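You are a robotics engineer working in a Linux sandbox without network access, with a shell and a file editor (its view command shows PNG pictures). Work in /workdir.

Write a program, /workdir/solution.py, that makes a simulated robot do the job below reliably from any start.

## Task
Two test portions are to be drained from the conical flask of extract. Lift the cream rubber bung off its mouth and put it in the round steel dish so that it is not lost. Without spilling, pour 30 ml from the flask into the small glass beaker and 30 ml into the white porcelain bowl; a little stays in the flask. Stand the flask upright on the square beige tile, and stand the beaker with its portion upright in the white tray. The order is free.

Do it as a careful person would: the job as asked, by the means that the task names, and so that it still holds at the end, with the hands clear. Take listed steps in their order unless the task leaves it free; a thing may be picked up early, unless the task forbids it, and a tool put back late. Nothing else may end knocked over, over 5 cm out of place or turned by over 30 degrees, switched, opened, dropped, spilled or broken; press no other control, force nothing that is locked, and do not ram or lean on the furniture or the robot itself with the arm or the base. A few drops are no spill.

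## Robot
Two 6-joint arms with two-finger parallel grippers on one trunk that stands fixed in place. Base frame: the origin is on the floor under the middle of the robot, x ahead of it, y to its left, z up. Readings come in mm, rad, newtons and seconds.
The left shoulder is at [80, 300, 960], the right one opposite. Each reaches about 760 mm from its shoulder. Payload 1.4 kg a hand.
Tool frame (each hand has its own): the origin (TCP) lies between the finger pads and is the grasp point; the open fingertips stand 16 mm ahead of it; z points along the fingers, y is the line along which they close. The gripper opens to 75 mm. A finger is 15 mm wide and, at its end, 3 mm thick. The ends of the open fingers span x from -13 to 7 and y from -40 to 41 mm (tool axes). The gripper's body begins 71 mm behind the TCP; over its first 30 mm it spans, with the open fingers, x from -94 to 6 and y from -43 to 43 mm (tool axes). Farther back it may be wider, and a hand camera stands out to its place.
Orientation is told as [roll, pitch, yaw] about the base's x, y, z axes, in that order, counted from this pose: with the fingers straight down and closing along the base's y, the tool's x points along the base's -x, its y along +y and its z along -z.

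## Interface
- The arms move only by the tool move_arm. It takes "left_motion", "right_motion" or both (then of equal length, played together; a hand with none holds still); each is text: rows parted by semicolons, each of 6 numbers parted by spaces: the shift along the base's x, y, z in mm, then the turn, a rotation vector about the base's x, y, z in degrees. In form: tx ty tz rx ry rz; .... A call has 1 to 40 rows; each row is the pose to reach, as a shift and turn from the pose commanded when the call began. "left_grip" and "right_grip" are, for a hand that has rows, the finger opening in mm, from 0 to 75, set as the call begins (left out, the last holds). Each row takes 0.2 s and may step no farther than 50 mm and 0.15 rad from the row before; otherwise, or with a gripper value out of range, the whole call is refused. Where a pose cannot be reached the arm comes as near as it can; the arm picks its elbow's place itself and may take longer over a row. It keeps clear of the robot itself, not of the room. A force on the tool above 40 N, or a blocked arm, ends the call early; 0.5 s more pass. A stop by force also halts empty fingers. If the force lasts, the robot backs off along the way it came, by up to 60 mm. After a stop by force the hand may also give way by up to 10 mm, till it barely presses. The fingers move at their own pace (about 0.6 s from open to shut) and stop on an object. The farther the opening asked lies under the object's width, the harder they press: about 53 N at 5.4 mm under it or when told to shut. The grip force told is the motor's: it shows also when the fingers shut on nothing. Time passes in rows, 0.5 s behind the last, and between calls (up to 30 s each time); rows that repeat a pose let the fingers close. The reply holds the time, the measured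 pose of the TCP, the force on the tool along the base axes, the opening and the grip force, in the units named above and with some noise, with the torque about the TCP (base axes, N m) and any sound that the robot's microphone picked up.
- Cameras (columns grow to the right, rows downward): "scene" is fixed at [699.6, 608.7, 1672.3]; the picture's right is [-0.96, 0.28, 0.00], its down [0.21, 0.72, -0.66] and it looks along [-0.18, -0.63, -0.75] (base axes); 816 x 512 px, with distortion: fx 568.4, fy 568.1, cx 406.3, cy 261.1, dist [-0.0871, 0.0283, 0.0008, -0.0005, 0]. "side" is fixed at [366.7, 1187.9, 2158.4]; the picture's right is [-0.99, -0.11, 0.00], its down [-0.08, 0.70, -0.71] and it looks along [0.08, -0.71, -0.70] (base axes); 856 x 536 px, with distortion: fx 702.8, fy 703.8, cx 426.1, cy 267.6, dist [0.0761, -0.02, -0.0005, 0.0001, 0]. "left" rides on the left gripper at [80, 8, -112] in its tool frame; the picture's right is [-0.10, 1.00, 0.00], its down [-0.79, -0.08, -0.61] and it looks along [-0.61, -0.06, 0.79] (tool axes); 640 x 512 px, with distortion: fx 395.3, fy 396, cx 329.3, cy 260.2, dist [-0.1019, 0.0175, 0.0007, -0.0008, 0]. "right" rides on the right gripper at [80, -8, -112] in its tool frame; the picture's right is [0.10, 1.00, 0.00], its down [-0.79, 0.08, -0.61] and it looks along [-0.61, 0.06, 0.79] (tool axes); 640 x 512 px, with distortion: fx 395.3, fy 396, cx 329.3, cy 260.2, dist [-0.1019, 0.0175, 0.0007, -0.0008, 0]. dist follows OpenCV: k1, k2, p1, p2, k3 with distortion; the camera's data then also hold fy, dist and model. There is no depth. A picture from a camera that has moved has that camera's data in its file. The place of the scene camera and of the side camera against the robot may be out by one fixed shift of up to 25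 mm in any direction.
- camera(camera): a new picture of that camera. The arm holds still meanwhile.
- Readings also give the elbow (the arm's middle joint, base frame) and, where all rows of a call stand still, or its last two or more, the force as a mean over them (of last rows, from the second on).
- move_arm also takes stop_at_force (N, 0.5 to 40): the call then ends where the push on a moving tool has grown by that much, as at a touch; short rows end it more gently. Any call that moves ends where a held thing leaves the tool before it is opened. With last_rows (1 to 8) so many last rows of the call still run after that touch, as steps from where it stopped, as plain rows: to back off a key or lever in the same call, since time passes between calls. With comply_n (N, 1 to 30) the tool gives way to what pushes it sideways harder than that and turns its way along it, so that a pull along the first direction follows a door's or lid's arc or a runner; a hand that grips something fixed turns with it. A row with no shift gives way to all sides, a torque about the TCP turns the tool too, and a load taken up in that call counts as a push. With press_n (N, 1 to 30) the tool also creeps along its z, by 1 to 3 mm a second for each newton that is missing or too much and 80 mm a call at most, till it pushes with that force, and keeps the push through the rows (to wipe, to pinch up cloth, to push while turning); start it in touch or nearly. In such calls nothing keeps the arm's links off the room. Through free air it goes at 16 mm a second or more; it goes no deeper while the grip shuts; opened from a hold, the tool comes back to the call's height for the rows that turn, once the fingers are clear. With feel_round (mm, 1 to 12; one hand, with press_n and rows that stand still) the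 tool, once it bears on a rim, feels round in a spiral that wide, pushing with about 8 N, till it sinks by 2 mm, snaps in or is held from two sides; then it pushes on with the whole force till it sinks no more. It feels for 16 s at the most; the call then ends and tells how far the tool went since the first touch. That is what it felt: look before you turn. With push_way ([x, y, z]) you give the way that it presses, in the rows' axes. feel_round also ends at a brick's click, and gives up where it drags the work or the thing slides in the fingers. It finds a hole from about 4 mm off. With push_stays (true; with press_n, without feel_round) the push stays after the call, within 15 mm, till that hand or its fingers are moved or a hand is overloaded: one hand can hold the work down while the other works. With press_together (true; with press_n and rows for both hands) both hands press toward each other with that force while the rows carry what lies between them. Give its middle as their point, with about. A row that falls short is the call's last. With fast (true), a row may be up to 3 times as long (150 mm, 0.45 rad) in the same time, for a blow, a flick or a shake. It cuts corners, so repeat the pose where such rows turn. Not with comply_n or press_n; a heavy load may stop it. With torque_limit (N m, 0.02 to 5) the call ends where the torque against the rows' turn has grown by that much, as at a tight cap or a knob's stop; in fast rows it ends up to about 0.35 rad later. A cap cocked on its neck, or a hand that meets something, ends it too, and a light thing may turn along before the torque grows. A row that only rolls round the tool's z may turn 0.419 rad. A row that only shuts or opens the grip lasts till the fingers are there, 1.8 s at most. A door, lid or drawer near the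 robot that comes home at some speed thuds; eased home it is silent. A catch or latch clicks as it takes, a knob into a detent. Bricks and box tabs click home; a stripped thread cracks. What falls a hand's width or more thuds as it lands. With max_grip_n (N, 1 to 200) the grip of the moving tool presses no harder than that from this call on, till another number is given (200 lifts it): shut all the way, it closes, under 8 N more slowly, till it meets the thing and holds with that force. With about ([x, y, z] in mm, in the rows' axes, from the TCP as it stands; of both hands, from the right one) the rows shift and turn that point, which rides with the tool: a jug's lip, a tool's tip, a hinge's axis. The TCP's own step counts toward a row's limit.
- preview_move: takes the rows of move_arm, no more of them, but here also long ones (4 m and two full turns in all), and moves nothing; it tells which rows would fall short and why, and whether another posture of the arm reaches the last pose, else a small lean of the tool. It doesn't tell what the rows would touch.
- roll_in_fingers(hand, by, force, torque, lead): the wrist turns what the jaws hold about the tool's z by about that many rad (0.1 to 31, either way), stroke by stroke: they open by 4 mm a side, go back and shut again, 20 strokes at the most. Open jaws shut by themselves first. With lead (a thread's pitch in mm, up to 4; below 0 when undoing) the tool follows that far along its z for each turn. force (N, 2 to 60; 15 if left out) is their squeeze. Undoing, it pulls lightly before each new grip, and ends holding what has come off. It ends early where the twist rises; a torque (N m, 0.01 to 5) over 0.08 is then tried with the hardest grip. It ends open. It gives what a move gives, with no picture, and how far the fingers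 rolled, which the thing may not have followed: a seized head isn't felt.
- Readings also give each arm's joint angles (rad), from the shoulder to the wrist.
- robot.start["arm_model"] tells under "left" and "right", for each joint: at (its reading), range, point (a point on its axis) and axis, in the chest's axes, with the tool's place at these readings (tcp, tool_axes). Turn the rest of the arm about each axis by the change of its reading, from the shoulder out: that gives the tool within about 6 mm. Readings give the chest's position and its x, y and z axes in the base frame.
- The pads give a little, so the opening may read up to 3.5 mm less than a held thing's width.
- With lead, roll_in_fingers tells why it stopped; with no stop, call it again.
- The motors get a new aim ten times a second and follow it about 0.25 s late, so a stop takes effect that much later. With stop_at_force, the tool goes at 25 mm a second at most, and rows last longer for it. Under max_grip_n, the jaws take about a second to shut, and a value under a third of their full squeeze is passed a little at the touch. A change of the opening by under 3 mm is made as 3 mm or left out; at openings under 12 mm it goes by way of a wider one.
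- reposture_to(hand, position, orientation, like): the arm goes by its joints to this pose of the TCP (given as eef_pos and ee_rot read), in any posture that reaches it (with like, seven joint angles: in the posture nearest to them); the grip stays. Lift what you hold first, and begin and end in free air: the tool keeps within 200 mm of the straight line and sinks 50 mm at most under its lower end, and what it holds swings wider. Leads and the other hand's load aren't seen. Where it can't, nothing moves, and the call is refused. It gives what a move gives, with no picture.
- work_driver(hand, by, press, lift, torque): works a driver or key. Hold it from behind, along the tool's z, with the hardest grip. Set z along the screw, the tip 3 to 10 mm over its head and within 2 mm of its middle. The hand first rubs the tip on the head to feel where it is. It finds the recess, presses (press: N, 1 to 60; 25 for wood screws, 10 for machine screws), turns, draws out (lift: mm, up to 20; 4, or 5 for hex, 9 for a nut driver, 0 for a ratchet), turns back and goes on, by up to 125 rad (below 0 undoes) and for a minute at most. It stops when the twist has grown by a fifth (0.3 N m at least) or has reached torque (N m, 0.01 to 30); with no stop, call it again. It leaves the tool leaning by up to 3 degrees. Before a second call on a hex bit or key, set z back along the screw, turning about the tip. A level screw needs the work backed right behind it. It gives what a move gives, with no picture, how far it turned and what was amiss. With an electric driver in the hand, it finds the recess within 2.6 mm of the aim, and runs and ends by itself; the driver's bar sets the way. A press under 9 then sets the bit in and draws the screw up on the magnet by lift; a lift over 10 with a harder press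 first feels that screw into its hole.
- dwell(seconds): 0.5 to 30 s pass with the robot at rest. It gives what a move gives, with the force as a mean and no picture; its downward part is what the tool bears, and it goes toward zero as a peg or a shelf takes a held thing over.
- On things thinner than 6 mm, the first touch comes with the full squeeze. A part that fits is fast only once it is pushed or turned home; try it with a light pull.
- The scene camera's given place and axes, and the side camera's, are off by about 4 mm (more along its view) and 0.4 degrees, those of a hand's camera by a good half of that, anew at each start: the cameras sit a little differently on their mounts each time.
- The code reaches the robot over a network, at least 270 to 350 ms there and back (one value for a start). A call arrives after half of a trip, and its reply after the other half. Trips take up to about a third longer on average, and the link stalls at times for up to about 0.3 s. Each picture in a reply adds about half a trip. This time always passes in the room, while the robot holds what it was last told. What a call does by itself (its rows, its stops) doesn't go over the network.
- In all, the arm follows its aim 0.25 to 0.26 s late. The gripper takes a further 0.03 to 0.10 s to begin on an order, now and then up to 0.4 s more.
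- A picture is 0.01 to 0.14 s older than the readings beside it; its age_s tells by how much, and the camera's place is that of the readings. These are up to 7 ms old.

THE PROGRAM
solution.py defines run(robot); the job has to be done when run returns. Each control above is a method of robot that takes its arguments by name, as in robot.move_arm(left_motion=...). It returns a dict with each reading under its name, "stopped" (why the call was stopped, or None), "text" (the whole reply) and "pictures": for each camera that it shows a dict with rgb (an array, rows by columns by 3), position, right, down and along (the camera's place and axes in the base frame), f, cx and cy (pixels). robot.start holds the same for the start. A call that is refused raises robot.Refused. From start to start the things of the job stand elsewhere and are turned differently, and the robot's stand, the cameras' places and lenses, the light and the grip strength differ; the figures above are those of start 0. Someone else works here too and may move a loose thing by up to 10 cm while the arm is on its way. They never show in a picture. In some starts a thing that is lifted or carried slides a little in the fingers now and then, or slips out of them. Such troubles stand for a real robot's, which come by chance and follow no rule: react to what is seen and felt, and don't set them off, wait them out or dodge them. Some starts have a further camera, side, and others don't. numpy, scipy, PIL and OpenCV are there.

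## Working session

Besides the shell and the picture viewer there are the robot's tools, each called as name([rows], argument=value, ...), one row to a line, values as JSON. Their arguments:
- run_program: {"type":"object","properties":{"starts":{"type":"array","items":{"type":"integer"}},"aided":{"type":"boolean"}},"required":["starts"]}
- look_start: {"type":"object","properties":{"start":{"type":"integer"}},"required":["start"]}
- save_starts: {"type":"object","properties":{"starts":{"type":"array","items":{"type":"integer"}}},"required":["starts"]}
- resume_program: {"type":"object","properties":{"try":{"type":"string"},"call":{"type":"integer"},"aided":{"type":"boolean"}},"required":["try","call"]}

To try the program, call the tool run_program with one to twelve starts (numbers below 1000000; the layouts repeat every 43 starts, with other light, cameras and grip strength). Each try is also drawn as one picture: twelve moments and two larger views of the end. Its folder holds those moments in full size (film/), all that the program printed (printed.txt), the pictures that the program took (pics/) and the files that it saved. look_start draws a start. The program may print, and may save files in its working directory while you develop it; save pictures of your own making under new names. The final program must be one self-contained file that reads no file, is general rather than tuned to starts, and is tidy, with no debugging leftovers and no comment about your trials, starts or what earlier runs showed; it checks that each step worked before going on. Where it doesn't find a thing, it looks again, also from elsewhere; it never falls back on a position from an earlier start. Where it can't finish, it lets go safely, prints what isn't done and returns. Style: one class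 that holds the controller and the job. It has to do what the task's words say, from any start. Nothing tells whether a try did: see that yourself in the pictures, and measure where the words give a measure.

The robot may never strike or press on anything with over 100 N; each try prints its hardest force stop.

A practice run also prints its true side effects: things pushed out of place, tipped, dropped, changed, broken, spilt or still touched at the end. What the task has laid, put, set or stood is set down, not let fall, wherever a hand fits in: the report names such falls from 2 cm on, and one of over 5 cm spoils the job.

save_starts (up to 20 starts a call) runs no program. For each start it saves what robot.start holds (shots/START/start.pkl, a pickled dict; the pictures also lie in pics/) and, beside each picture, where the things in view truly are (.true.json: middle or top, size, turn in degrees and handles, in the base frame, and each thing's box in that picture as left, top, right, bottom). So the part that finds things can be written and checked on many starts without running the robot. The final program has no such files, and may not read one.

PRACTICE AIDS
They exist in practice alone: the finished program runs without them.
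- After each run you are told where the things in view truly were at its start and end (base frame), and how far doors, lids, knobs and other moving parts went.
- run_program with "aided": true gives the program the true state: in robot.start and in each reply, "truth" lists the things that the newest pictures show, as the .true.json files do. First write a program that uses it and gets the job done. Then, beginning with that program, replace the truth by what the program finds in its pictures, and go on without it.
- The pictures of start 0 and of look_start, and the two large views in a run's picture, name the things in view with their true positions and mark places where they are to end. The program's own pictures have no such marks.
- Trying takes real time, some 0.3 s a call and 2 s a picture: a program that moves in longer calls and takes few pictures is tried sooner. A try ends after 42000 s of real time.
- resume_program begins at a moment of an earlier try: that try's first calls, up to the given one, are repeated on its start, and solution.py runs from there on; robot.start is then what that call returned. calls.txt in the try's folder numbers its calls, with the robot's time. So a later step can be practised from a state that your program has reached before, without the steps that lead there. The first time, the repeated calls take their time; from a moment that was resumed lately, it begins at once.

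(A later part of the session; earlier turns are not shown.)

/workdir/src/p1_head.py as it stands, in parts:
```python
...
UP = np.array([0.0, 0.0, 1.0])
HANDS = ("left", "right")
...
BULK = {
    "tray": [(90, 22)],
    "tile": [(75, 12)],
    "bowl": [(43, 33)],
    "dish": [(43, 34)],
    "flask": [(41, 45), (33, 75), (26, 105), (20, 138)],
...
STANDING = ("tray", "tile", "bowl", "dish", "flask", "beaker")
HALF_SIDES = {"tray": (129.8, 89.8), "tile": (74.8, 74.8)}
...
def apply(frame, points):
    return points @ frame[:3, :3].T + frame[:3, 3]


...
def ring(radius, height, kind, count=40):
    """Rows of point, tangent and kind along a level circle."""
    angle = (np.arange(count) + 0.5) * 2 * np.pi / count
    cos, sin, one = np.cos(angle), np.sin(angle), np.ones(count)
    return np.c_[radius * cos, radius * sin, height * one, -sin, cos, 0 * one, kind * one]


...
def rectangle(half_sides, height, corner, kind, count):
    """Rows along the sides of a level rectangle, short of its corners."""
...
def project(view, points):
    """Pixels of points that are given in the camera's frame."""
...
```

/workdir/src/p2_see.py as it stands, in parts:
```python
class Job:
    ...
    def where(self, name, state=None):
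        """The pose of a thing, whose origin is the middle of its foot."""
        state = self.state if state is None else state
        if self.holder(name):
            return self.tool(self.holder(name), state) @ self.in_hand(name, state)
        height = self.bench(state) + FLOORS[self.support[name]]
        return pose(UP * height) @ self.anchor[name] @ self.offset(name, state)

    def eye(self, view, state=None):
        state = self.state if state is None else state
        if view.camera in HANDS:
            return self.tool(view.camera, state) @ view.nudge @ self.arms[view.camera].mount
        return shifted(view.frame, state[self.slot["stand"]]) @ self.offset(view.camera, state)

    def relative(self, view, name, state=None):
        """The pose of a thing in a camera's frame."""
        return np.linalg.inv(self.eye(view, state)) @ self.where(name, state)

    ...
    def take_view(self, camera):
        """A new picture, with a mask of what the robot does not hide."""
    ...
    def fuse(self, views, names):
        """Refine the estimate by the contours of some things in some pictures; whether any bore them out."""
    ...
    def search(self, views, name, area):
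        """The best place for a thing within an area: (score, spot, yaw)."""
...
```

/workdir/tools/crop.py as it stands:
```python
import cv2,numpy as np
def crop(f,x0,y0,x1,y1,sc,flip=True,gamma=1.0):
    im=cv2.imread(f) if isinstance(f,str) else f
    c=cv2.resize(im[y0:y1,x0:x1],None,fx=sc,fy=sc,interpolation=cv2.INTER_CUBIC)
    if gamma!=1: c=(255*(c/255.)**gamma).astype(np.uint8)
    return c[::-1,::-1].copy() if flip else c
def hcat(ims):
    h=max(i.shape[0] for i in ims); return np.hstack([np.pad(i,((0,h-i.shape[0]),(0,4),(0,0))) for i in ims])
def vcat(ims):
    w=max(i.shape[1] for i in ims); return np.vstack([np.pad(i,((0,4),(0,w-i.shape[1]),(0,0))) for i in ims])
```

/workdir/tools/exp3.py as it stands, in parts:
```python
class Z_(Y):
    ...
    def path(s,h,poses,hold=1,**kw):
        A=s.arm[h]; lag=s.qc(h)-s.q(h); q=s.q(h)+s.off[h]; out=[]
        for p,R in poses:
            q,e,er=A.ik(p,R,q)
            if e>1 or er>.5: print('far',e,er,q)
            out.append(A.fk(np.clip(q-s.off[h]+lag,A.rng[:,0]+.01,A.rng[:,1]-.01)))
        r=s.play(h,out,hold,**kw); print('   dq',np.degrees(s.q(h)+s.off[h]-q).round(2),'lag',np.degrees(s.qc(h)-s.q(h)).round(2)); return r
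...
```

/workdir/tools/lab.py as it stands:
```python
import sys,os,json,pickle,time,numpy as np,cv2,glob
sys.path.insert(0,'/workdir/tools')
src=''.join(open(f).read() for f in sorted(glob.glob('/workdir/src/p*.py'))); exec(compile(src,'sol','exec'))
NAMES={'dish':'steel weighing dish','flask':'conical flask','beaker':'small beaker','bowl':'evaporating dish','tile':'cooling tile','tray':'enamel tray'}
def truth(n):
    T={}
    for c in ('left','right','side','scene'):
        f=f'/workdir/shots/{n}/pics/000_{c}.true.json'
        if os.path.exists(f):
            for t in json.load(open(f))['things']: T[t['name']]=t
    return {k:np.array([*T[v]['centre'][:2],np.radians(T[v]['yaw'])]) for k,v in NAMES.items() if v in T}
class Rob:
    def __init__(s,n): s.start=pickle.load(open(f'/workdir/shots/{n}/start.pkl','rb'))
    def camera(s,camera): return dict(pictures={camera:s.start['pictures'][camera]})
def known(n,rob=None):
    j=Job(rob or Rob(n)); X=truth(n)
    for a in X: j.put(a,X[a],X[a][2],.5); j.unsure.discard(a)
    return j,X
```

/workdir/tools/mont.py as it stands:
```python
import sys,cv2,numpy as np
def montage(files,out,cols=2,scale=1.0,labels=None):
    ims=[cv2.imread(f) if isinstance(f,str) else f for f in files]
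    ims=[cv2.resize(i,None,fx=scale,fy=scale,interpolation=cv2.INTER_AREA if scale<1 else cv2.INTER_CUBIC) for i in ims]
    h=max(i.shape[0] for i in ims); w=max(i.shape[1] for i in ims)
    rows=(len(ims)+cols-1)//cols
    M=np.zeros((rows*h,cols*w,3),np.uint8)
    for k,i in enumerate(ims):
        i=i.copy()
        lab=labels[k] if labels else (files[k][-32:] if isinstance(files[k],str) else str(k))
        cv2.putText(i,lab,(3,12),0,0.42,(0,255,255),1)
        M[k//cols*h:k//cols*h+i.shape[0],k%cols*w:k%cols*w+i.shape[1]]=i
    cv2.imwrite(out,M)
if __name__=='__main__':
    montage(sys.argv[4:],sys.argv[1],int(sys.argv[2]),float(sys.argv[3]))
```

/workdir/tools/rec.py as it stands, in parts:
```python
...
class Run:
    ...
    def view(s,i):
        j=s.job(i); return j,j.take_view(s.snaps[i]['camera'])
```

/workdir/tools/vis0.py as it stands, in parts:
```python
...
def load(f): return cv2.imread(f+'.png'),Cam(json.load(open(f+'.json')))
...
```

```bash
cd /workdir; for s in 56 73 88; do echo == $s; grep -B7 -m1 'TROUBLE the flask' runs/017_start$s/log.txt | cut -c1-230; done; echo == 74;  grep -n 'TROUBLE\|slip\|set_down\|pour\|take_pos\|grip' runs/017_start74/log.txt | sed 's/look .*flk\[/look flk[/; s/dih.*| / /; s/try.*flk/flk/; s/dih.*slip/slip/' | cut -c1-150 | sed -n 12,70p
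```

```text
== 56
1098  363.7 #205 p132     look r  tie[-9,3,1] bol[-9,3,1] try[-9,2,2] flk[-8,2,2] dih[-9,4,2] ber[-9,3,2] | tie 0.80 bol 0.88 try 0.61 flk 0.64 dih 0.32 ber 0.63
1104  367.4 #206 p132     settle right -> 0.4 [550, -68, 901] dip 10 w 74.8 err [-0.2, -0.1, -0.3] 0.1
1104  367.4 #206 p132    reach_for right flask -> True [550, -68, 901] dip 10 w 74.8
1110  369.9 #207 p132    grip right -> 37.0 [550, -68, 901] dip 10 w 37.0
1122  375.0 #209 p132    straight right -> True [542, -72, 940] dip 10 w 37.0 err [0.7, 0.5, 2.5] 0.4
1130  375.0 #212 p135    look r  tie[-9,3,1] bol[-9,3,1] try[-9,2,2] flk[-8,2,2] tilt 1.0/1 dih[-9,4,2] ber[-9,2,2] | tie 0.81 bol 0.93 try 0.65 flk 0.66 dih 0.30 ber 0.59 slip 0.1
1130  375.0 #212 p135   pick right flask -> True [542, -71, 939] dip 10 w 37.0
1144  382.1 #213 p135   TROUBLE the flask slipped out of the fingers
== 73
 555  193.6 #121 p80     straight right -> True [697, -16, 902] dip 18 w 75.0 err [0.3, -0.7, 0.4] 0.2
 562  193.6 #124 p83     look r  try[-9,-3,5] tie[-8,-1,4] bol[-8,-2,4] flk[-9,-3,5] dih[-9,-1,5] ber[-8,-2,5] bug[-71,-83,2] | try 0.58 tie 0.66 bol 0.91 flk 0.72 dih 0.78 ber 0.65 bug 0.52
 573  200.6 #127 p83     settle right -> 0.6 [697, -17, 903] dip 18 w 75.0 err [-0.2, 0.1, -0.2] 0.2
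 573  200.6 #127 p83    reach_for right flask -> True [697, -17, 903] dip 18 w 75.0
 578  203.0 #128 p83    grip right -> 37.8 [698, -17, 903] dip 18 w 37.8
 589  208.1 #130 p83    straight right -> True [690, -21, 935] dip 19 w 38.1 err [0.2, 1.6, 10.0] 0.7
 597  208.1 #133 p86    look r  try[-9,-3,5] tie[-7,-1,4] bol[-8,-2,4] flk[-11,-3,6] tilt 0.4/1 dih[-9,-1,5] ber[-8,-2,5] bug[-71,-83,2] | try 0.58 tie 0.62 bol 0.90 flk 0.67 dih 0.80 ber 0.65 bug 0.61 slip 2.9
 597  208.1 #133 p86   TROUBLE the flask slid in the fingers
== 88
 365  164.2 #101 p62     look r  try[2,0,2] tie[2,1,2] bol[2,0,1] flk[2,0,2] dih[1,-1,1] ber[2,0,2] | try 0.82 tie 0.86 bol 0.63 flk 0.69 dih 0.65 ber 0.52
 368  167.8 #102 p62     settle right -> 1.4 [693, 111, 915] dip 11 w 75.0 err [0.2, -1.2, -0.6] 0.3
 368  167.8 #102 p62    reach_for right flask -> True [693, 111, 915] dip 11 w 75.0
 374  170.2 #103 p62    grip right -> 38.2 [694, 111, 915] dip 11 w 38.2
 386  175.1 #105 p62    straight right -> True [687, 106, 946] dip 12 w 38.2 err [0.1, 0.9, 10.2] 1.0
 393  175.1 #108 p65    look r  try[2,0,2] tie[2,1,2] bol[2,0,1] flk[1,0,1] tilt 1.2/2 dih[1,-1,1] ber[2,0,2] | try 0.89 tie 0.86 bol 0.88 flk 0.74 dih 0.65 ber 0.57 slip 0.1
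 393  175.1 #108 p65   pick right flask -> True [687, 105, 945] dip 12 w 38.2
 407  181.0 #109 p65   TROUBLE the flask slipped out of the fingers
== 74
99: 645  260.0 #153 p94    grip right -> 36.6 [650, 134, 903] dip 3 w 36.6
101: 662  264.9 #158 p97    look flk[2,6,-2] tilt 1.0/1 ber[0,0,0] | flk 0.64 ber 0.69 slip 0.1
104: 688  273.6 #163 p101     look flk[1,-4,-2] tilt 0.7/6 ber[0,-1,-1] | flk 0.39 ber 0.73 slip 0.2
106: 707  280.8 #168 p105     look flk[-3,-4,-2] tilt 0.5/6 ber[-3,0,-1] | flk 0.21 ber 0.63 slip 0.2
107: 707  280.8 #168 p105    take_position beaker -> . (vessel='beaker', heading=(2.3808581195260095), side=1.2217304763960306, rise=0, fall=(10.81488
117: 729  289.2 #173 p109    look flk[-4,2,-1] tilt 62.7/64 ber[-3,0,1] | flk 0.61 ber 0.74 slip 0.7
119: 853  295.6 #178 p113    look flk[-4,1,0] tilt 79.6/79 ber[-3,0,0] | flk 0.77 ber 0.75 slip 1.1
122:1026  307.1 #180 p113   TROUBLE the flask slid in the fingers
125:1059  314.9 #185 p117     look flk[1,7,-3] tilt 1.3/2 ber[-3,0,0] | flk 0.63 ber 0.71 slip 1.1
127:1077  321.2 #189 p120      look flk[0,7,-2] tilt 0.2/2 ber[-3,0,0] | flk 0.60 ber 0.68 slip 1.1
130:1095  330.4 #192 p120      grip right -> 75.1 [692, -42, 908] dip -4 w 75.1
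134:1100  333.9 #193 p120   set_down right -> True [634, -66, 910] dip -3 w 75.1
152:1187  370.2 #215 p135    grip right -> 35.9 [704, -38, 918] dip 3 w 35.9
154:1208  375.2 #220 p138    look flk[-1,6,1] tilt 0.9/1 ber[-3,-1,1] | flk 0.55 ber 0.71 slip 0.1
157:1242  386.1 #225 p142     look flk[-3,0,-1] tilt 0.6/1 ber[-4,-1,0] | flk 0.51 ber 0.75 slip 0.4
159:1266  393.8 #230 p146     look flk[-4,0,-1] tilt 0.7/1 ber[-5,0,0] | flk 0.33 ber 0.73 slip 0.3
160:1266  393.8 #230 p146    take_position beaker -> . (vessel='beaker', heading=(2.1741565145391113), side=1.2217304763960306, rise=0, fall=(10.94712
170:1292  402.2 #235 p150    look flk[-5,4,0] tilt 58.9/61 ber[-5,0,1] | flk 0.66 ber 0.76 slip 0.7
172:1306  402.2 #239 p154    look flk[-6,3,-1] tilt 59.1/61 ber[-5,0,1] | flk 0.67 ber 0.76 slip 0.7
176:1336  420.3 #242 p154    take_position beaker -> None 
177:1336  420.3 #242 p154   pour beaker -> False 
179:1367  429.3 #247 p158     look flk[-2,6,0] tilt 0.9/5 ber[-6,0,1] | flk 0.29 ber 0.77 slip 0.7
181:1385  435.7 #251 p161      look flk[0,10,-1] tilt 7.2/4 ber[-6,0,1] | flk 0.48 ber 0.73 slip 0.9
184:1401  445.0 #254 p161      grip right -> 74.7 [697, -39, 906] dip 1 w 74.7
188:1407  448.5 #255 p161   set_down right -> True [639, -64, 914] dip 2 w 74.7
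205:1480  480.6 #276 p176    grip right -> 35.9 [705, -37, 919] dip 3 w 35.9
207:1498  485.6 #281 p179    look flk[-1,7,0] tilt 0.4/1 ber[-6,0,1] | flk 0.54 ber 0.71 slip 0.1
210:1528  496.8 #286 p183     look flk[-6,1,1] tilt 0.6/1 ber[-5,0,1] | flk 0.49 ber 0.73 slip 0.1
212:1548  503.9 #291 p187     look flk[-5,1,0] tilt 0.5/1 ber[-6,0,1] | flk 0.26 ber 0.65 slip 0.2
213:1548  503.9 #291 p187    take_position beaker -> . (vessel='beaker', heading=(2.3870790004502482), side=1.2217304763960306, rise=0, fall=(10.85243
223:1572  512.3 #296 p191    look flk[-5,3,-2] tilt 62.5/61 ber[-6,0,2] | flk 0.73 ber 0.71 slip 0.8
225:1592  518.6 #301 p195    look flk[-6,3,1] tilt 77.0/76 ber[-7,0,1] | flk 0.78 ber 0.74 slip 0.9
249:2683  560.7 #330 p214   pour beaker -> True 
251:2707  565.0 #335 p218     look flk[-3,2,0] tilt 0.7/1 ber[-7,0,1] | flk 0.43 ber 0.76 slip 0.9
253:2731  572.7 #340 p222     look flk[-5,2,0] tilt 0.4/1 ber[-8,1,1] | flk 0.52 ber 0.67 slip 0.9
254:2731  572.7 #340 p222    take_position bowl -> . (vessel='bowl', heading=(2.3409329774831726), side=1.0471975511965976, rise=0, fall=(5.6261496671
264:2757  581.4 #345 p226    look flk[-5,4,0] tilt 67.6/67 ber[-8,1,1] | flk 0.77 ber 0.62 slip 1.3
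267:2776  591.9 #347 p226   TROUBLE the flask slid in the fingers
269:2799  597.8 #352 p230     look flk[0,9,-1] tilt 0.1/2 ber[-8,1,1] | flk 0.49 ber 0.42 slip 1.2
271:2817  603.7 #356 p233      look flk[-2,12,-3] tilt 0.7/3 ber[-8,1,1] | flk 0.63 ber 0.38 slip 1.1
274:2837  612.8 #359 p233      grip right -> 74.7 [698, -39, 910] dip 2 w 74.7
278:2842  616.3 #360 p233   set_down right -> True [640, -64, 917] dip 3 w 74.7
296:2930  653.8 #384 p248    grip right -> 38.5 [709, -37, 912] dip 18 w 38.5
298:2951  658.9 #389 p251    look flk[-3,8,0] tilt 0.6/1 ber[-8,1,2] | flk 0.34 ber 0.38 slip 0.2
301:2979  668.0 #394 p255     look flk[0,-1,-2] tilt 1.5/1 ber[-9,2,2] | flk 0.45 ber 0.81 slip 0.1
303:3001  675.1 #399 p259     look flk[-2,-1,-3] tilt 1.7/1 ber[-9,2,1] | flk 0.37 ber 0.84 slip 0.1
304:3001  675.1 #399 p259    take_position bowl -> . (vessel='bowl', heading=(2.1696257183852308), side=0.8726646259971648, rise=0, fall=(9.8556474815
314:3027  683.9 #404 p263    look flk[-5,4,1] tilt 68.5/68 ber[-9,3,2] | flk 0.80 ber 0.69 slip 0.2
316:3048  690.5 #409 p267    look flk[-5,6,-1] tilt 83.7/84 ber[-9,3,2] | flk 0.70 ber 0.80 slip 0.2
331:3829  723.1 #426 p277   pour bowl -> True 
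333:4017  729.3 #431 p281    look flk[-8,32,-6] tilt 1.0/0 ber[-9,3,2] | flk 0.23 ber 0.52 slip 0.2
335:4140  735.8 #435 p284     look flk[-10,34,-8] tilt 1.0/1 ber[-9,3,2] | flk 0.36 ber 0.39 slip 0.2
338:4301  745.2 #438 p284     grip right -> 74.7 [696, -34, 902] dip 19 w 74.7
357:5110  783.4 #462 p299    grip left -> 52.5 [474, 291, 837] dip 42 w 52.5
359:5255  788.6 #467 p302    look flk[-2,12,1] ber[-10,3,2] tilt 2.1/1 | flk 0.39 ber 0.48 slip 0.3
362:5390  796.3 #472 p306    look flk[-1,13,0] ber[-10,-1,-7] tilt 3.6/3 | flk 0.50 ber -0.01 slip 0.1
364:5441  802.4 #476 p309     look flk[-1,13,0] ber[-10,2,-1] tilt 2.3/1 | flk 0.49 ber 0.32 slip 0.3
367:5497  811.0 #479 p309     grip left -> 74.7 [690, 396, 837] dip 44 w 74.7
```

```bash
cd /workdir; for d in runs/01[2-7]_*; do [ -f $d/log.txt ] && grep -A3 'reach_for .* bung -> True' $d/log.txt | awk -v d=${d#runs/} '/reach_for/{a=substr($6,1,1)" z"$12" dip"$14} / grip /{b=$8" z"$11} /look/{for(i=1;i<=NF;i++) if($i=="flk") f=$(i+1); for(i=1;i<=NF;i++) if($i~/^flk\[/) g=$i; sub("_start",":",d); printf "%s %s w %s %s %s; ", d,a,b,g,f}'; done; echo; cat tools/rec.py; cat tools/v1.py
```

```text
012:0 r z940] dip24 w 33.7 z939] flk[-8,-4,2] 0.72; 012:1 r z940] dip24 w 33.8 z935] flk[3,-6,-1] 0.44; 012:12 r z942] dip14 w 32.8 z943] flk[-8,4,1] 0.57; 012:13 r z943] dip24 w 31.1 z944] flk[-9,1,1] 0.67; 012:15 r z939] dip14 w 31.0 z940] flk[0,0,0] 0.57; 012:18 r z942] dip24 w 32.5 z938] flk[-8,-2,1] 0.71; 012:24 r z945] dip14 w 31.5 z946] flk[-3,2,2] 0.65; 012:25 r z942] dip24 w 31.7 z942] flk[7,-1,0] 0.67; 012:27 r z942] dip24 w 30.4 z943] flk[-4,-2,0] 0.74; 012:5 r z943] dip14 w 31.9 z945] flk[7,-2,0] 0.44; 012:8 r z944] dip24 w 31.6 z945] flk[-10,-4,2] 0.82; 015:0 r z944] dip24 w 32.9 z942] flk[-7,-4,1] 0.71; 015:13 r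 z943] dip24 w 31.3 z942] flk[-9,0,1] 0.74; 015:15 r z942] dip14 w 31.0 z942] flk[-1,0,0] 0.56; 015:20 r z941] dip14 w 31.8 z941] flk[0,1,0] 0.40; 015:24 r z940] dip15 w 33.1 z943] flk[1,1,2] 0.65; 015:27 r z942] dip24 w 29.2 z948] flk[-4,-2,0] 0.78; 015:31 l z941] dip24 w 29.6 z940] flk[-4,0,-1] 0.61; 015:6 r z944] dip14 w 30.7 z945] flk[2,0,1] 0.77; 015:8 r z944] dip24 w 31.6 z942] flk[-11,-3,1] 0.83; 016:45 l z939] dip24 w 31.3 z940] flk[1,3,0] 0.60; 016:47 r z943] dip24 w 30.8 z942] flk[1,1,0] 0.69; 016:48 r z941] dip14 w 31.0 z942] flk[6,-2,0] 0.66; 016:50 r z940] dip25 w 32.5 z943] flk[1,1,0] 0.79; 016:52 r z942] dip14 w 32.0 z942] flk[6,-1,0] 0.65; 016:53 r z943] dip14 w 32.9 z943] flk[1,0,1] 0.62; 016:54 r z943] dip24 w 31.7 z942] flk[-4,0,1] 0.68; 016:57 r z942] dip24 w 32.6 z940] flk[3,-3,-1] 0.63; 016:59 r z941] dip14 w 30.7 z941] flk[-4,-2,0] 0.58; 016:62 r z943] dip24 w 32.6 z943] flk[2,0,0] 0.85; 016:66 r z943] dip14 w 33.7 z944] flk[-6,0,3] 0.71; 016:77 r z943] dip14 w 32.0 z937] flk[2,0,1] 0.66; 017:55 l z944] dip14 w 31.2 z942] flk[0,-1,1] 0.62; 017:56 r z943] dip24 w 30.5 z945] flk[-8,1,1] 0.61; 017:64 r z942] dip24 w 33.4 z938] flk[1,0,0] 0.57; 017:69 r z942] dip14 w 32.8 z946] flk[6,1,-1] 0.52; 017:71 r z940] dip14 w 38.4 z937] flk[24,10,-13] -0.04; 017:73 r z948] dip24 w 33.3 z948] flk[-6,-2,5] 0.76; 017:74 l z943] dip24 w 31.4 z941] flk[-2,5,0] 0.80; 017:76 r z942] dip14 w 30.7 z939] flk[4,-3,0] 0.76; 017:78 r z942] dip14 w 31.4 z939] flk[9,-4,0] 0.71; 017:81 l z943] dip24 w 30.8 z942] flk[2,-2,0] 0.64; 017:88 l z944] dip24 w 31.6 z944] flk[0,2,1] 0.67; 017:88 l z942] dip24 w 31.0 z945] flk[0,2,1] 0.66; 
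from lab import *
from mont import montage
from crop import *
class Run:
    def __init__(s,name):
        s.dir='/workdir/runs/'+name; R=pickle.load(open(s.dir+'/rec.pkl','rb')); s.snaps=R['snaps']; s.calls=R['calls']
        s.files=sorted(glob.glob(s.dir+'/pics/*.png'),key=lambda f:int(os.path.basename(f).split('_')[0]))
        s.files=[f for f in s.files if not os.path.basename(f).startswith('000_')]
    def find(s,tag,cam=None): return [i for i,x in enumerate(s.snaps) if x['tag'].startswith(tag) and cam in (None,x['camera'])]
    def file(s,i): return s.files[s.snaps[i]['k']-1]
    def job(s,i):
        import copy
        x=s.snaps[i]; j=Job.__new__(Job); j.__dict__.update(copy.deepcopy(x['job'])); j.reply=x['reply']; j.random=np.random.default_rng(0); s.at=i; j.robot=s; return j
    def camera(s,camera):
        i=s.at
        while s.snaps[i]['camera']!=camera: i+=1
        d=dict(s.calls[s.snaps[i]['call']-1][2]['pictures'][camera]); d['rgb']=cv2.imread(s.file(i))[...,::-1]; s.at=i; return dict(pictures={camera:d})
    def view(s,i):
        j=s.job(i); return j,j.take_view(s.snaps[i]['camera'])
from rec import *
def cropat(R,i,name,half,sc,z=17):
    j,v=R.view(i); F=j.relative(v,name); c=project(v,apply(F,UP*z)); s=v.focal[0]/apply(F,UP*z)[2]
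    h=half*s; M=np.array([[sc/s,0,(h-c[0])*sc/s],[0,sc/s,(h-c[1])*sc/s]])
    im=cv2.warpAffine(v.rgb[...,::-1],M,(int(2*half*sc),)*2,flags=cv2.INTER_CUBIC)
    im=(255*(im/255.)**float(os.environ.get('G',0.7))).astype(np.uint8)
    return im[::-1,::-1].copy() if v.camera in HANDS else im
if __name__=='__main__':
    # v1.py half scale cols  RUN:name:z:i,j,k ...
    half,sc,cols=float(sys.argv[1]),float(sys.argv[2]),int(sys.argv[3]); ims=[];tags=[]
    for a in sys.argv[4:]:
        r,name,z,idx=a.split(':'); R=Run(r)
        for i in map(int,idx.split(',')):
            ims.append(cropat(R,i,name,half,sc,float(z))); tags.append('%s %d %s'%(r[9:],i,R.snaps[i]['tag'][6:]))
    montage(ims,'/workdir/view/a.png',cols,1.0,tags)
```

```bash
cd /workdir/tools; cat > q1.py <<'EOF'
import pickle,sys,numpy as np
for run,a,b in (('017_start56',206,215),('017_start73',127,137),('017_start88',102,112)):
    R=pickle.load(open(f'/workdir/runs/{run}/rec.pkl','rb'))['calls']
    print(run)
    for i in range(a,b):
        n,k,r,_=R[i]
        T={t['name']:t for t in r.get('truth') or []}.get('conical flask')
        print(i+1,n,r['t'],k.get('camera',''),len(k.get('right_motion','').split(';')),r.get('stopped'),r.get('right_eef_pos'),r.get('right_grip_width'),r.get('right_finger_force'),T and (T['centre'],T.get('tilt')),[ (x,r[x]) for x in r if 'sound' in x or 'hear' in x])
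EOF
cd /workdir/tools; python3 -c "
import lab
exec(open('q1.py').read())"
```

```text
017_start56
207 move_arm 369.9  6 None [552.2, -66.7, 912.2] 37.0 50.5 ([563.0, -68.0, 857.0], 0) []
208 move_arm 371.6  4 None [552.5, -66.6, 912.9] 37.0 50.9 ([563.0, -68.0, 857.0], 0) []
209 move_arm 375.0  13 None [544.8, -70.7, 951.6] 37.0 50.7 ([554.0, -71.0, 895.0], 1) []Traceback (most recent call last):
  File "<string>", line 3, in <module>
    exec(open('q1.py').read())
    ~~~~^^^^^^^^^^^^^^^^^^^^^^
  File "<string>", line 8, in <module>
KeyError: 't'
```

```bash
cd /workdir/tools; sed -i "s/n,r\['t'\]/n,r.get('t')/; s/^        T={t/        if n=='camera': continue\n        T={t/" q1.py; python3 -c "
import lab
exec(open('q1.py').read())"; python3 - <<'EOF'
import lab,pickle
R=pickle.load(open('/workdir/runs/017_start88/rec.pkl','rb'))['calls']
print(R[108][2]['text'][:1500]); print(R[108][1])
EOF
grep -A8 -m1 'TROUBLE the flask slipped' ../runs/017_start{56,73,88}/log.txt | cut -c20-200 | grep -i 'look\|locate'
```

```text
017_start56
207 move_arm 369.9  6 None [552.2, -66.7, 912.2] 37.0 50.5 ([563.0, -68.0, 857.0], 0) []
208 move_arm 371.6  4 None [552.5, -66.6, 912.9] 37.0 50.9 ([563.0, -68.0, 857.0], 0) []
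209 move_arm 375.0  13 None [544.8, -70.7, 951.6] 37.0 50.7 ([554.0, -71.0, 895.0], 1) []
213 move_arm 382.1  26 stopped in row 14 (right hand): the held thing left the tool; the commanded pose is now the measured one [555.0, 2.4, 1027.2] 0.0 39.9 ([531.0, -14.0, 857.0], 0) []
214 move_arm 383.9  3 None [554.9, 2.6, 1027.1] 74.5 0.0 ([531.0, -14.0, 857.0], 0) []
215 move_arm 387.6  14 None [521.4, -49.9, 1042.8] 74.5 0.1 ([531.0, -14.0, 857.0], 0) []
017_start73
128 move_arm 203.0  6 None [695.8, -14.6, 924.1] 37.8 59.6 ([711.0, -13.0, 857.0], 0) []
129 move_arm 204.7  4 None [696.1, -14.4, 925.8] 37.8 60.2 ([711.0, -13.0, 858.0], 0) []
130 move_arm 208.1  13 None [688.2, -18.1, 958.4] 38.1 59.8 ([703.0, -17.0, 857.0], 1) []
134 move_arm 212.6  8 stopped in row 6 (right hand): the held thing left the tool; the commanded pose is now the measured one [700.7, -12.7, 997.3] 0.0 45.3 ([709.0, -13.0, 857.0], 0) []
135 move_arm 214.4  3 None [700.7, -12.7, 997.2] 74.5 0.1 ([709.0, -13.0, 857.0], 0) []
136 move_arm 218.2  14 None [645.3, -36.0, 1017.2] 74.5 0.1 ([709.0, -13.0, 857.0], 0) []
137 move_arm 221.5  12 None [579.2, -60.3, 997.2] 74.5 0.1 ([709.0, -13.0, 857.0], 0) []
017_start88
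103 move_arm 170.2  6 None [691.7, 111.4, 914.3] 38.2 57.8 ([699.0, 113.0, 858.0], 1) []
104 move_arm 171.8  4 None [692.6, 111.1, 915.1] 38.2 57.9 ([699.0, 113.0, 858.0], 1) []
105 move_arm 175.1  12 None [685.0, 106.7, 944.7] 38.2 58.5 ([690.0, 109.0, 886.0], 2) []
109 move_arm 181.0  25 stopped in row 9 (right hand): the held thing left the tool; the commanded pose is now the measured one [626.6, 106.9, 1008.6] 0.0 43.6 ([642.0, 105.0, 857.0], 0) []
110 move_arm 183.0  3 None [626.6, 106.8, 1008.4] 75.0 0.1 ([642.0, 105.0, 857.0], 0) []
111 move_arm 186.8  14 None [586.6, 59.9, 1026.2] 75.0 0.0 ([642.0, 105.0, 857.0], 0) []
112 move_arm 190.5  14 None [512.7, 36.3, 979.0] 75.0 0.0 ([642.0, 105.0, 857.0], 0) []
t: 181.0
left_eef_pos: [326.5, 283.3, 1032.6]
left_ee_rot: [-0.026, -0.679, -0.342]
left_contact_force: [-0.8, -0.2, -0.4]
left_moment: [0.0, 0.01, -0.01]
left_grip_width: 75.0
left_finger_force: 0.0
left_joint angles: [-0.056, -0.426, 0.0, 2.042, 0.894, 1.3, -0.318]
left_elbow: [-29.0, 294.9, 1201.1]
right_eef_pos: [626.6, 106.9, 1008.6]
right_ee_rot: [0.15, -1.44, 0.692]
right_contact_force: [0.4, 0.1, 1.0]
right_moment: [0.03, -0.01, -0.02]
right_grip_width: 0.0
right_finger_force: 43.6
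right_joint angles: [0.557, 0.873, 0.0, 1.124, -0.29, 1.288, -0.017]
right_elbow: [249.0, -182.1, 1130.1]
right joints allow a turn about the tool's z of: [2.094, -1.92]
chest position: [0.1, -0.1, 960.2]
chest axes: [[1.0, 0.0, 0.0], [0.0, 1.0, 0.0], [0.0, 0.0, 1.0]]
stopped in row 9 (right hand): the held thing left the tool; the commanded pose is now the measured one
{'right_motion': '-1.280 -0.395 2.325 0.028 -0.403 0.826;-4.267 -2.924 3.814 -0.121 -0.438 1.875;-11.716 -3.173 6.150 -0.330 -0.506 3.801;-21.288 -3.400 9.833 -0.590 -0.621 6.370;-30.759 -3.700 13.785 -0.843 -0.745 8.941;-40.287 -4.145 17.832 -1.089 -0.876 11.513;-49.832 -4.713 21.940 -1.328 -1.011 14.085;-59.267 -5.357 26.113 -1.567 -1.142 16.659;-68.623 -6.091 30.288 -1.809 -1.266 19.234;-77.994 -6.953 34.439 -2.046 -1.388 21.810;-87.749 -8.168 37.262 -2.390 -1.177 24.395;-97.562 -9.551 39.724 -2.749 -0.847 26.986;-106.792 -10.718 43.909 -2.963 -0.943 29.569;-116.022 -12.008 48.085 -3.170 -1.036 32.153;-125.242 -13.420 52.265 -3.367 -1.127 34.739;-134.391 -14.924 56.445 -3.564 -1.211 37.328;-143.476 -16.520 60.612 -3.764 -1.286 39.920;-152.551 -18.238 64.787 -3.953 -1.359 42.516;-161.610 -20.078 68.988 -4.126 -1.431 45.114;-170.606 -22.010 73.186 -4.299 -1.496 47.717;-176.973 -23.336 77.648 -4.427 -1.726 49.667;-181.107 -24.201 81.245 -4.491 -1.968 50.962;-183.193 -24.658 83.061 -4.513 -2.093 51.609;-183.193 -24.658 83.061 -4.513 -2.093 51.609;-183.193 -24.658 83.061 -4.513 -2.093 51.609'}
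/log.txt-1177  391.9 #219 p138    look r  tie[-9,3,1] bol[-9,3,1] try[-9,1,2] flk[29,23,2] dih[-9,4,2] ber[-9,3,2] | tie 0.87 bol 0.93 try 0.72 flk -0.07 dih 0.43 ber 0.71
/log.txt-1194  396.6 #223 p141    look r  tie[-9,2,1] bol[-9,3,1] try[-9,1,2] flk[-8,2,2] dih[-9,4,2] ber[-9,3,2] | tie 0.87 bol 0.95 try 0.68 flk 0.53 dih 0.44 ber 0.68
/log.txt-1194  396.6 #223 p141   locate right flask -> True [443, -54, 963] dip 57 w 74.5
/log.txt- 633  221.5 #140 p89    look r  try[-9,-3,6] tie[-8,-1,4] bol[-8,-2,4] flk[7,4,5] dih[-9,-1,5] ber[-8,-2,5] bug[-71,-83,2] | try 0.69 tie 0.73 bol 0.90 flk 0.08 dih 0.82 be
/log.txt- 647  225.9 #144 p92    look r  try[-10,-3,6] tie[-8,-1,4] bol[-8,-2,4] flk[-9,-2,5] dih[-9,-1,5] ber[-8,-2,5] bug[-71,-83,2] | try 0.65 tie 0.75 bol 0.90 flk 0.85 dih 0.79
/log.txt- 437  190.5 #115 p68    look r  try[2,0,2] tie[2,2,2] bol[2,1,1] flk[-4,12,2] dih[2,-1,2] ber[3,0,2] | try 0.79 tie 0.87 bol 0.85 flk 0.10 dih 0.69 ber 0.60
/log.txt- 449  194.8 #119 p71    look r  try[2,-1,2] tie[2,2,2] bol[2,1,1] flk[3,1,2] dih[2,-1,2] ber[3,0,2] | try 0.80 tie 0.86 bol 0.87 flk 0.62 dih 0.64 ber 0.55
```

```bash
cd /workdir/tools; export OMP_NUM_THREADS=1; python3 v1.py 60 3.3 3 017_start71:flask:140:42,43,44,45,46,47
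```

```text
(no output)
```

View /workdir/view/a.png

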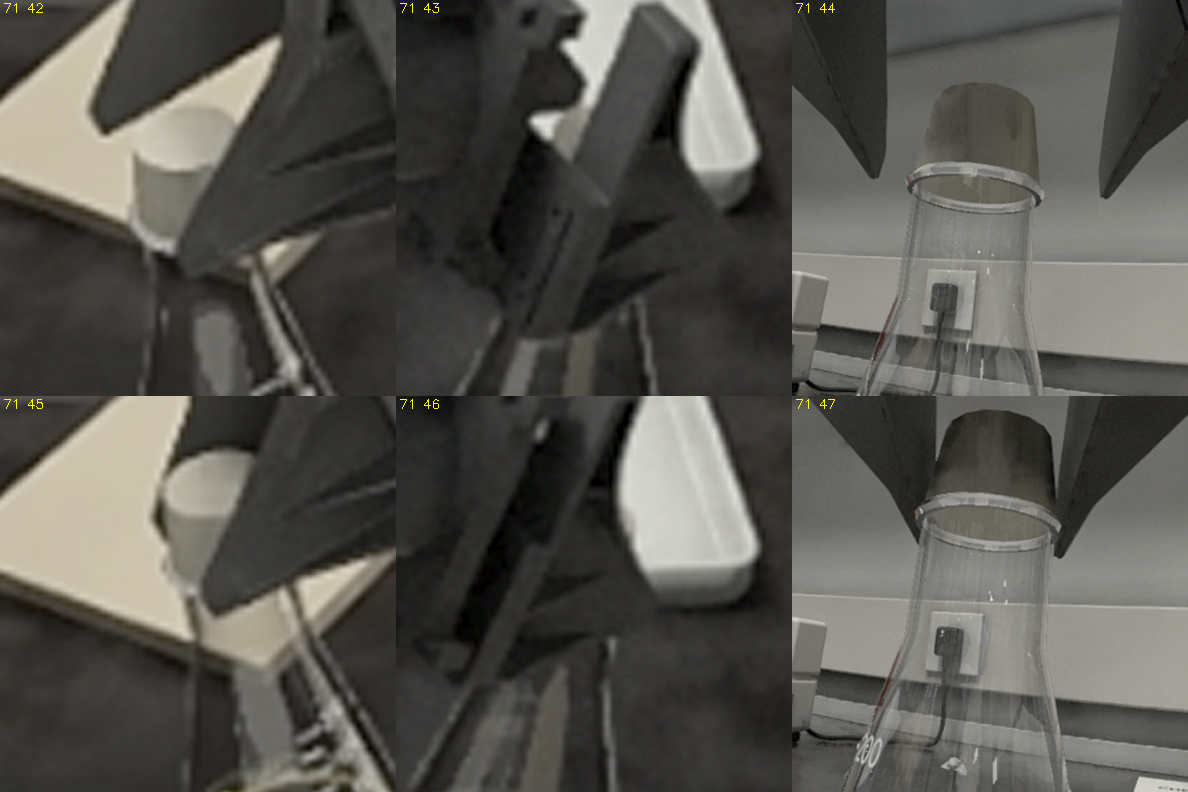

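```bash
cd /workdir; grep -n -B14 -A3 -m1 'reach_for left flask -> False' runs/017_start68/log.txt | sed 's/look .*flk\[/look flk[/; s/| .*flk/| flk/' | cut -c1-140; for s in 64 73; do echo == $s; sed -n '/DROP/,/locate/p' runs/017_start$s/log.txt | sed 's/look .*bug\[/look bug[/; s/| .*bug/| bug/' | cut -c1-130; done
```

```text
39- 258   92.3 #57 p37       travel left -> False [330, 285, 1025] dip 52 w 75.1 err [378.7, -162.4, -7.2] 16.3
40- 315  129.2 #58 p37       travel left -> True [604, 150, 1010] dip 49 w 75.1 err [-0.4, -0.0, 1.9] 0.3
41- 322  129.2 #61 p40       look flk[7,-1,1] ber[6,-1,1] dih[4,-2,0] | flk 0.88 ber 0.76 dih 0.55
42- 332  135.4 #62 p40       travel left -> True [743, 122, 925] dip 0 w 75.1 err [0.3, -0.1, -1.1] 0.5
43- 338  135.4 #65 p43       look flk[7,-1,1] ber[6,-1,1] dih[5,-2,0] | flk 0.86 ber 0.59 dih 0.52
44- 345  140.5 #66 p43       straight left -> True [784, 111, 913] dip -0 w 75.1 err [-0.5, -0.2, -1.3] 0.2
45- 351  140.5 #69 p46       look flk[7,-2,1] ber[6,-1,1] dih[5,-2,1] | flk 0.85 ber 0.58 dih 0.56
46- 351  140.5 #69 p46       straight left -> False [781, 111, 907] dip 0 w 75.1 err [22.0, -5.4, 4.6] 0.4
47- 359  146.0 #70 p46       straight left -> True [722, 128, 914] dip 1 w 75.1 err [-0.1, -1.2, 5.5] 0.7
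48- 359  146.0 #70 p46       travel left -> False [722, 128, 914] dip 1 w 75.1 err [-1.5, -8.6, 52.1] 56.0
49- 359  146.0 #70 p46       travel left -> False [722, 128, 914] dip 1 w 75.1 err [-58.9, 6.5, 63.0] 48.0
50- 359  146.0 #70 p46       travel left -> False [722, 128, 914] dip 1 w 75.1 err [-11.9, -5.8, 103.6] 66.0
51- 368  150.0 #71 p46       travel left -> True [605, 150, 1010] dip 49 w 75.1 err [-0.7, -0.4, 2.1] 0.2
52- 374  150.0 #74 p49       look flk[7,-2,1] ber[6,-1,1] dih[5,-2,1] | flk 0.87 ber 0.75 dih 0.55
53: 375  150.0 #74 p49      reach_for left flask -> False [607, 153, 1012] dip 49 w 75.1
54- 375  150.0 #74 p49     pick left flask -> False [607, 153, 1012] dip 49 w 75.1
55- 375  150.0 #74 p49     travel left -> False [607, 153, 1012] dip 49 w 75.1 err [113.4, -33.7, -45.3] 8.2
56- 375  150.0 #74 p49     travel left -> False [607, 153, 1012] dip 49 w 75.1 err [55.9, -18.7, -34.5] 0.4
== 64
 129   58.5 #31 p19   DROP
 133   60.2 #32 p19   grip right -> 50.4 [617, -185, 921] dip 36 w 50.4
 137   62.6 #33 p19   TROUBLE the bung slipped out of the fingers
 140   64.7 #34 p19   grip right -> 74.6 [617, -185, 921] dip 36 w 74.6
 146   68.4 #35 p19   straight right -> True [567, -196, 970] dip 36 w 74.6 err [0.6, 0.6, -0.7] 0.2
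 151   71.3 #36 p19    travel right -> True [523, -197, 920] dip 57 w 74.6 err [0.4, 0.8, -0.8] 0.2
 157   71.3 #39 p22    look bug[47,44,-4] | bug -0.16
 163   76.2 #40 p22    travel right -> True [476, -234, 917] dip 58 w 74.6 err [0.9, -1.1, 2.2] 0.6
 168   76.2 #43 p25    look bug[0,-1,-4] | bug 0.64
 174   81.8 #44 p25    travel right -> True [329, -285, 1022] dip 52 w 74.6 err [0.9, 0.0, 0.1] 0.2
 183   81.8 #48 p29    look bug[0,-1,-4] | bug 0.53
 190   88.4 #49 p29    travel right -> True [479, -237, 919] dip 57 w 74.6 err [-1.4, 0.3, -0.7] 0.5
 196   88.4 #52 p32    look bug[0,-3,-4] | bug 0.66
 202   94.1 #53 p32    travel right -> True [330, -285, 1022] dip 52 w 74.6 err [-0.1, -0.3, -0.2] 0.2
 210   94.1 #57 p36    look bug[0,-3,-4] | bug 0.53
 210   94.1 #57 p36   locate right bung -> False [330, -284, 1022] dip 52 w 74.6
== 73
 374  126.4 #74 p48   DROP
 380  128.2 #75 p48   grip right -> 50.4 [608, -161, 928] dip 36 w 50.4
 387  130.7 #76 p48   TROUBLE the bung slipped out of the fingers
 393  132.7 #77 p48   grip right -> 75.0 [609, -162, 928] dip 36 w 75.0
 402  136.4 #78 p48   straight right -> True [560, -175, 974] dip 36 w 75.0 err [0.3, 0.2, 2.3] 0.1
 409  139.3 #79 p48    travel right -> True [512, -179, 925] dip 57 w 75.0 err [0.4, 0.2, -1.4] 0.3
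 416  139.3 #82 p51    look bug[31,15,2] | bug 0.02
 422  144.0 #83 p51    travel right -> True [474, -195, 920] dip 57 w 75.0 err [0.8, 1.4, 3.0] 0.5
 429  144.0 #86 p54    look bug[-7,-1,2] | bug 0.63
 435  148.7 #87 p54    travel right -> True [418, -262, 924] dip 57 w 75.0 err [0.1, -0.1, 0.6] 0.4
 442  148.7 #90 p57    look bug[-62,-83,4] | bug 0.41
 449  154.1 #91 p57    travel right -> True [329, -285, 1028] dip 52 w 75.0 err [0.7, -0.4, -0.2] 0.1
 458  154.1 #95 p61    look bug[-62,-83,4] | bug 0.41
 467  160.7 #96 p61    travel right -> True [473, -194, 923] dip 57 w 75.0 err [-0.9, -0.1, 0.5] 0.4
 473  160.7 #99 p64    look bug[-9,-1,2] | bug 0.63
 480  165.4 #100 p64    travel right -> True [408, -265, 924] dip 57 w 75.0 err [1.2, 2.7, 0.1] 0.4
 486  165.4 #103 p67    look bug[-71,-83,4] | bug 0.50
 493  170.4 #104 p67    travel right -> True [329, -284, 1029] dip 52 w 75.0 err [1.3, -1.1, -1.4] 0.3
 501  170.4 #108 p71    look bug[-71,-83,4] | bug 0.52
 501  170.4 #108 p71   locate right bung -> False [329, -285, 1027] dip 52 w 75.0
```

```bash
cd /workdir/tools; export OMP_NUM_THREADS=1; cat > v2.py <<'EOF'
# v2.py half scale cols RUN:name:i,j  -- crop round the TRUE place
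from rec import *
NAMES={'dish':'steel weighing dish','flask':'conical flask','beaker':'small beaker','bowl':'evaporating dish','tile':'cooling tile','tray':'enamel tray','bung':'rubber bung'}
def true_at(R,i,j,name):
    T=R.snaps[i]['truth']; off=np.mean([apply(j.where(n),UP*BULK[n][-1][1]/2)-T[NAMES[n]]['centre'] for n in('tile','bowl')],0)
    return np.array(T[NAMES[name]]['centre'])+off
if __name__=='__main__':
    half,sc,cols=float(sys.argv[1]),float(sys.argv[2]),int(sys.argv[3]); ims=[];tags=[]
    for a in sys.argv[4:]:
        r,name,idx=a.split(':'); R=Run(r)
        for i in map(int,idx.split(',')):
            j,v=R.view(i); p=apply(np.linalg.inv(j.eye(v)),true_at(R,i,j,name)); c=project(v,p); s=v.focal[0]/p[2]
            h=half*s; M=np.array([[sc/s,0,(h-c[0])*sc/s],[0,sc/s,(h-c[1])*sc/s]])
            im=cv2.warpAffine(v.rgb[...,::-1],M,(int(2*half*sc),)*2,flags=cv2.INTER_CUBIC); im=(255*(im/255.)**0.8).astype(np.uint8)
            ims.append(im[::-1,::-1].copy() if v.camera in HANDS else im); tags.append('%s %d %s'%(r[9:],i,v.camera))
    montage(ims,'/workdir/view/a.png',cols,1.0,tags)
EOF
python3 v2.py 90 1.2 6 017_start64:bung:19,20,21,24,27,28 017_start73:bung:48,49,50,53,56,60
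```

```text
(no output)
```

View /workdir/view/a.png

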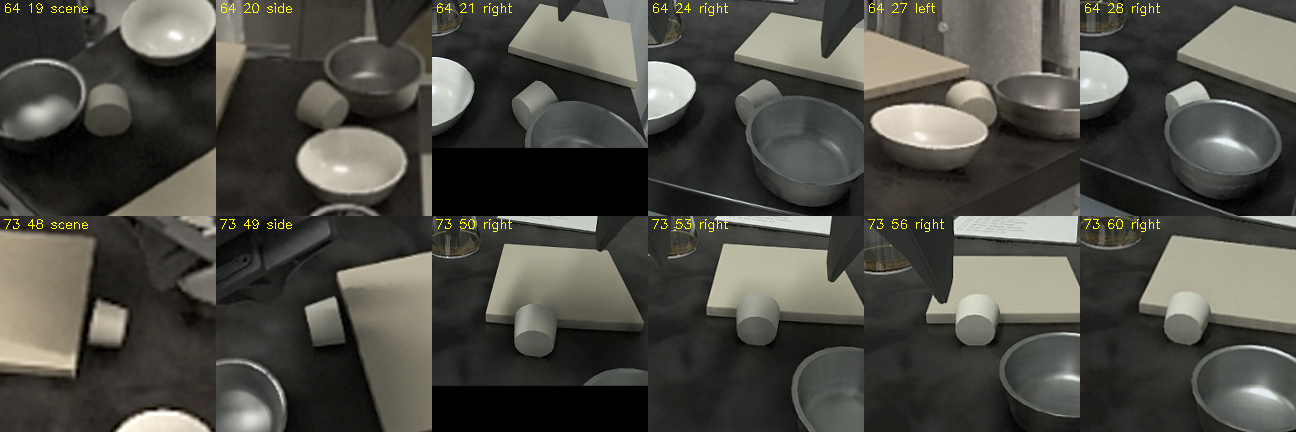

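```bash
cd /workdir/tools; export OMP_NUM_THREADS=1 OPENBLAS_NUM_THREADS=1; cat > q2.py <<'EOF'
from v2 import *
for d in sorted(glob.glob('/workdir/runs/01[5-7]_*')):
    try: R=Run(os.path.basename(d))
    except Exception: continue
    out=[]
    for a,b in zip(R.snaps,R.snaps[1:]):
        held={x.held for s in (a,b) for x in s['job']['arms'].values()}
        for n,N in NAMES.items():
            if n in held or n=='bung': continue
            if N in a['truth'] and N in b['truth']:
                e=np.subtract(b['truth'][N]['centre'],a['truth'][N]['centre'])
                if np.linalg.norm(e)>8: out.append('%s p%d %s'%(n,b['k'],e.astype(int).tolist()))
    if out: print(os.path.basename(d),out[:4])
EOF
python3 q2.py
cat > q3.py <<'EOF'
from v2 import *
def masked(j,view):
    clear=view.clear.copy()
    for name in ('tray','tile','bowl','dish'):
        radius,height=BULK[name][0]
        rim=rectangle(HALF_SIDES[name],height,0,0,2) if name in HALF_SIDES else ring(radius,height,0,16)
        pts=np.vstack([rim[:,:3],rim[:,:3]*([1,1,0] if name in HALF_SIDES else [.7,.7,0])])
        P=apply(j.relative(view,name),pts)
        if P[:,2].min()<40: continue
        hull=cv2.convexHull(project(view,P).astype(np.int32)); cv2.fillConvexPoly(clear,hull,0); cv2.polylines(clear,[hull],True,0,4)
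    return SimpleNamespace(**{**vars(view),'clear':clear})
for r in ('017_start64','017_start73','016_start52','016_start62','016_start77'):
    R=Run(r); idx=[i for i,s in enumerate(R.snaps) if 'bung' in s['job']['unsure'] and s['camera']=='scene'][:5]
    for i in idx:
        j=R.job(i); ks=[i]
        while ks[-1]+1<len(R.snaps) and R.snaps[ks[-1]+1]['camera']!='scene': ks.append(ks[-1]+1)
        V=[j.take_view(R.snaps[k]['camera']) for k in ks]
        for v in V: j.fuse([v],set(STANDING))
        j.support['bung']=None; T=true_at(R,i,j,'bung'); o=[]
        for W in (V,[masked(j,v) for v in V]):
            s,p,_=j.search(W,'bung',[(430,880),(-440,200)]); o.append('%.2f %s'%(s,(p-T[:2]).round()))
        print(r,i,T.round(),*o,flush=True)
EOF
python3 q3.py
```

```text
015_start15 ['bowl p156 [28, 37, 78]']
015_start6 ['bowl p203 [-24, 50, 69]']
015_start8 ['bowl p108 [8, 1, 7]', 'bowl p123 [4, 12, -7]', 'bowl p172 [29, 32, 74]']
017_start71 ['flask p46 [-16, -8, 13]', 'dish p49 [-26, -68, 0]', 'flask p49 [-164, -146, -4]', 'bowl p49 [-38, -10, 0]']
017_start64 19 [ 569. -231.  803.] 0.67 [ 2. -1.] 0.80 [ 2. -1.]
017_start64 22 [ 569. -231.  803.] 0.65 [ 2. -1.] 0.80 [ 2. -1.]
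017_start64 25 [ 570. -231.  802.] 0.53 [ 1. -1.] 0.79 [ 1. -1.]
017_start64 29 [ 570. -231.  802.] 0.65 [ 1. -1.] 0.80 [ 0. -1.]
017_start64 32 [ 570. -231.  802.] 0.53 [-1. -2.] 0.79 [ 1. -0.]
017_start73 48 [ 571. -178.  808.] 0.67 [-3.  0.] 0.93 [3. 1.]
017_start73 51 [ 571. -178.  808.] 0.63 [-3. -1.] 0.93 [3. 2.]
017_start73 54 [ 570. -178.  809.] 0.63 [-4. -0.] 0.93 [2. 1.]
017_start73 57 [ 569. -178.  808.] 0.56 [-3.  1.] 0.90 [3. 1.]
017_start73 61 [ 569. -179.  808.] 0.63 [-3. -0.] 0.93 [2. 2.]
016_start52 22 [347.  88.  16.] 0.42 [ 520. -304.] 0.42 [ 520. -304.]
016_start62 22 [-1144.   -77.    13.] 0.47 [1942. -297.] 0.47 [1942. -297.]
016_start77 34 [  -58. -1436.    17.] 0.52 [573. 994.] 0.52 [573. 994.]
016_start77 61 [  -60. -1439.    17.] 0.47 [ 909. 1452.] 0.47 [ 909. 1452.]
```

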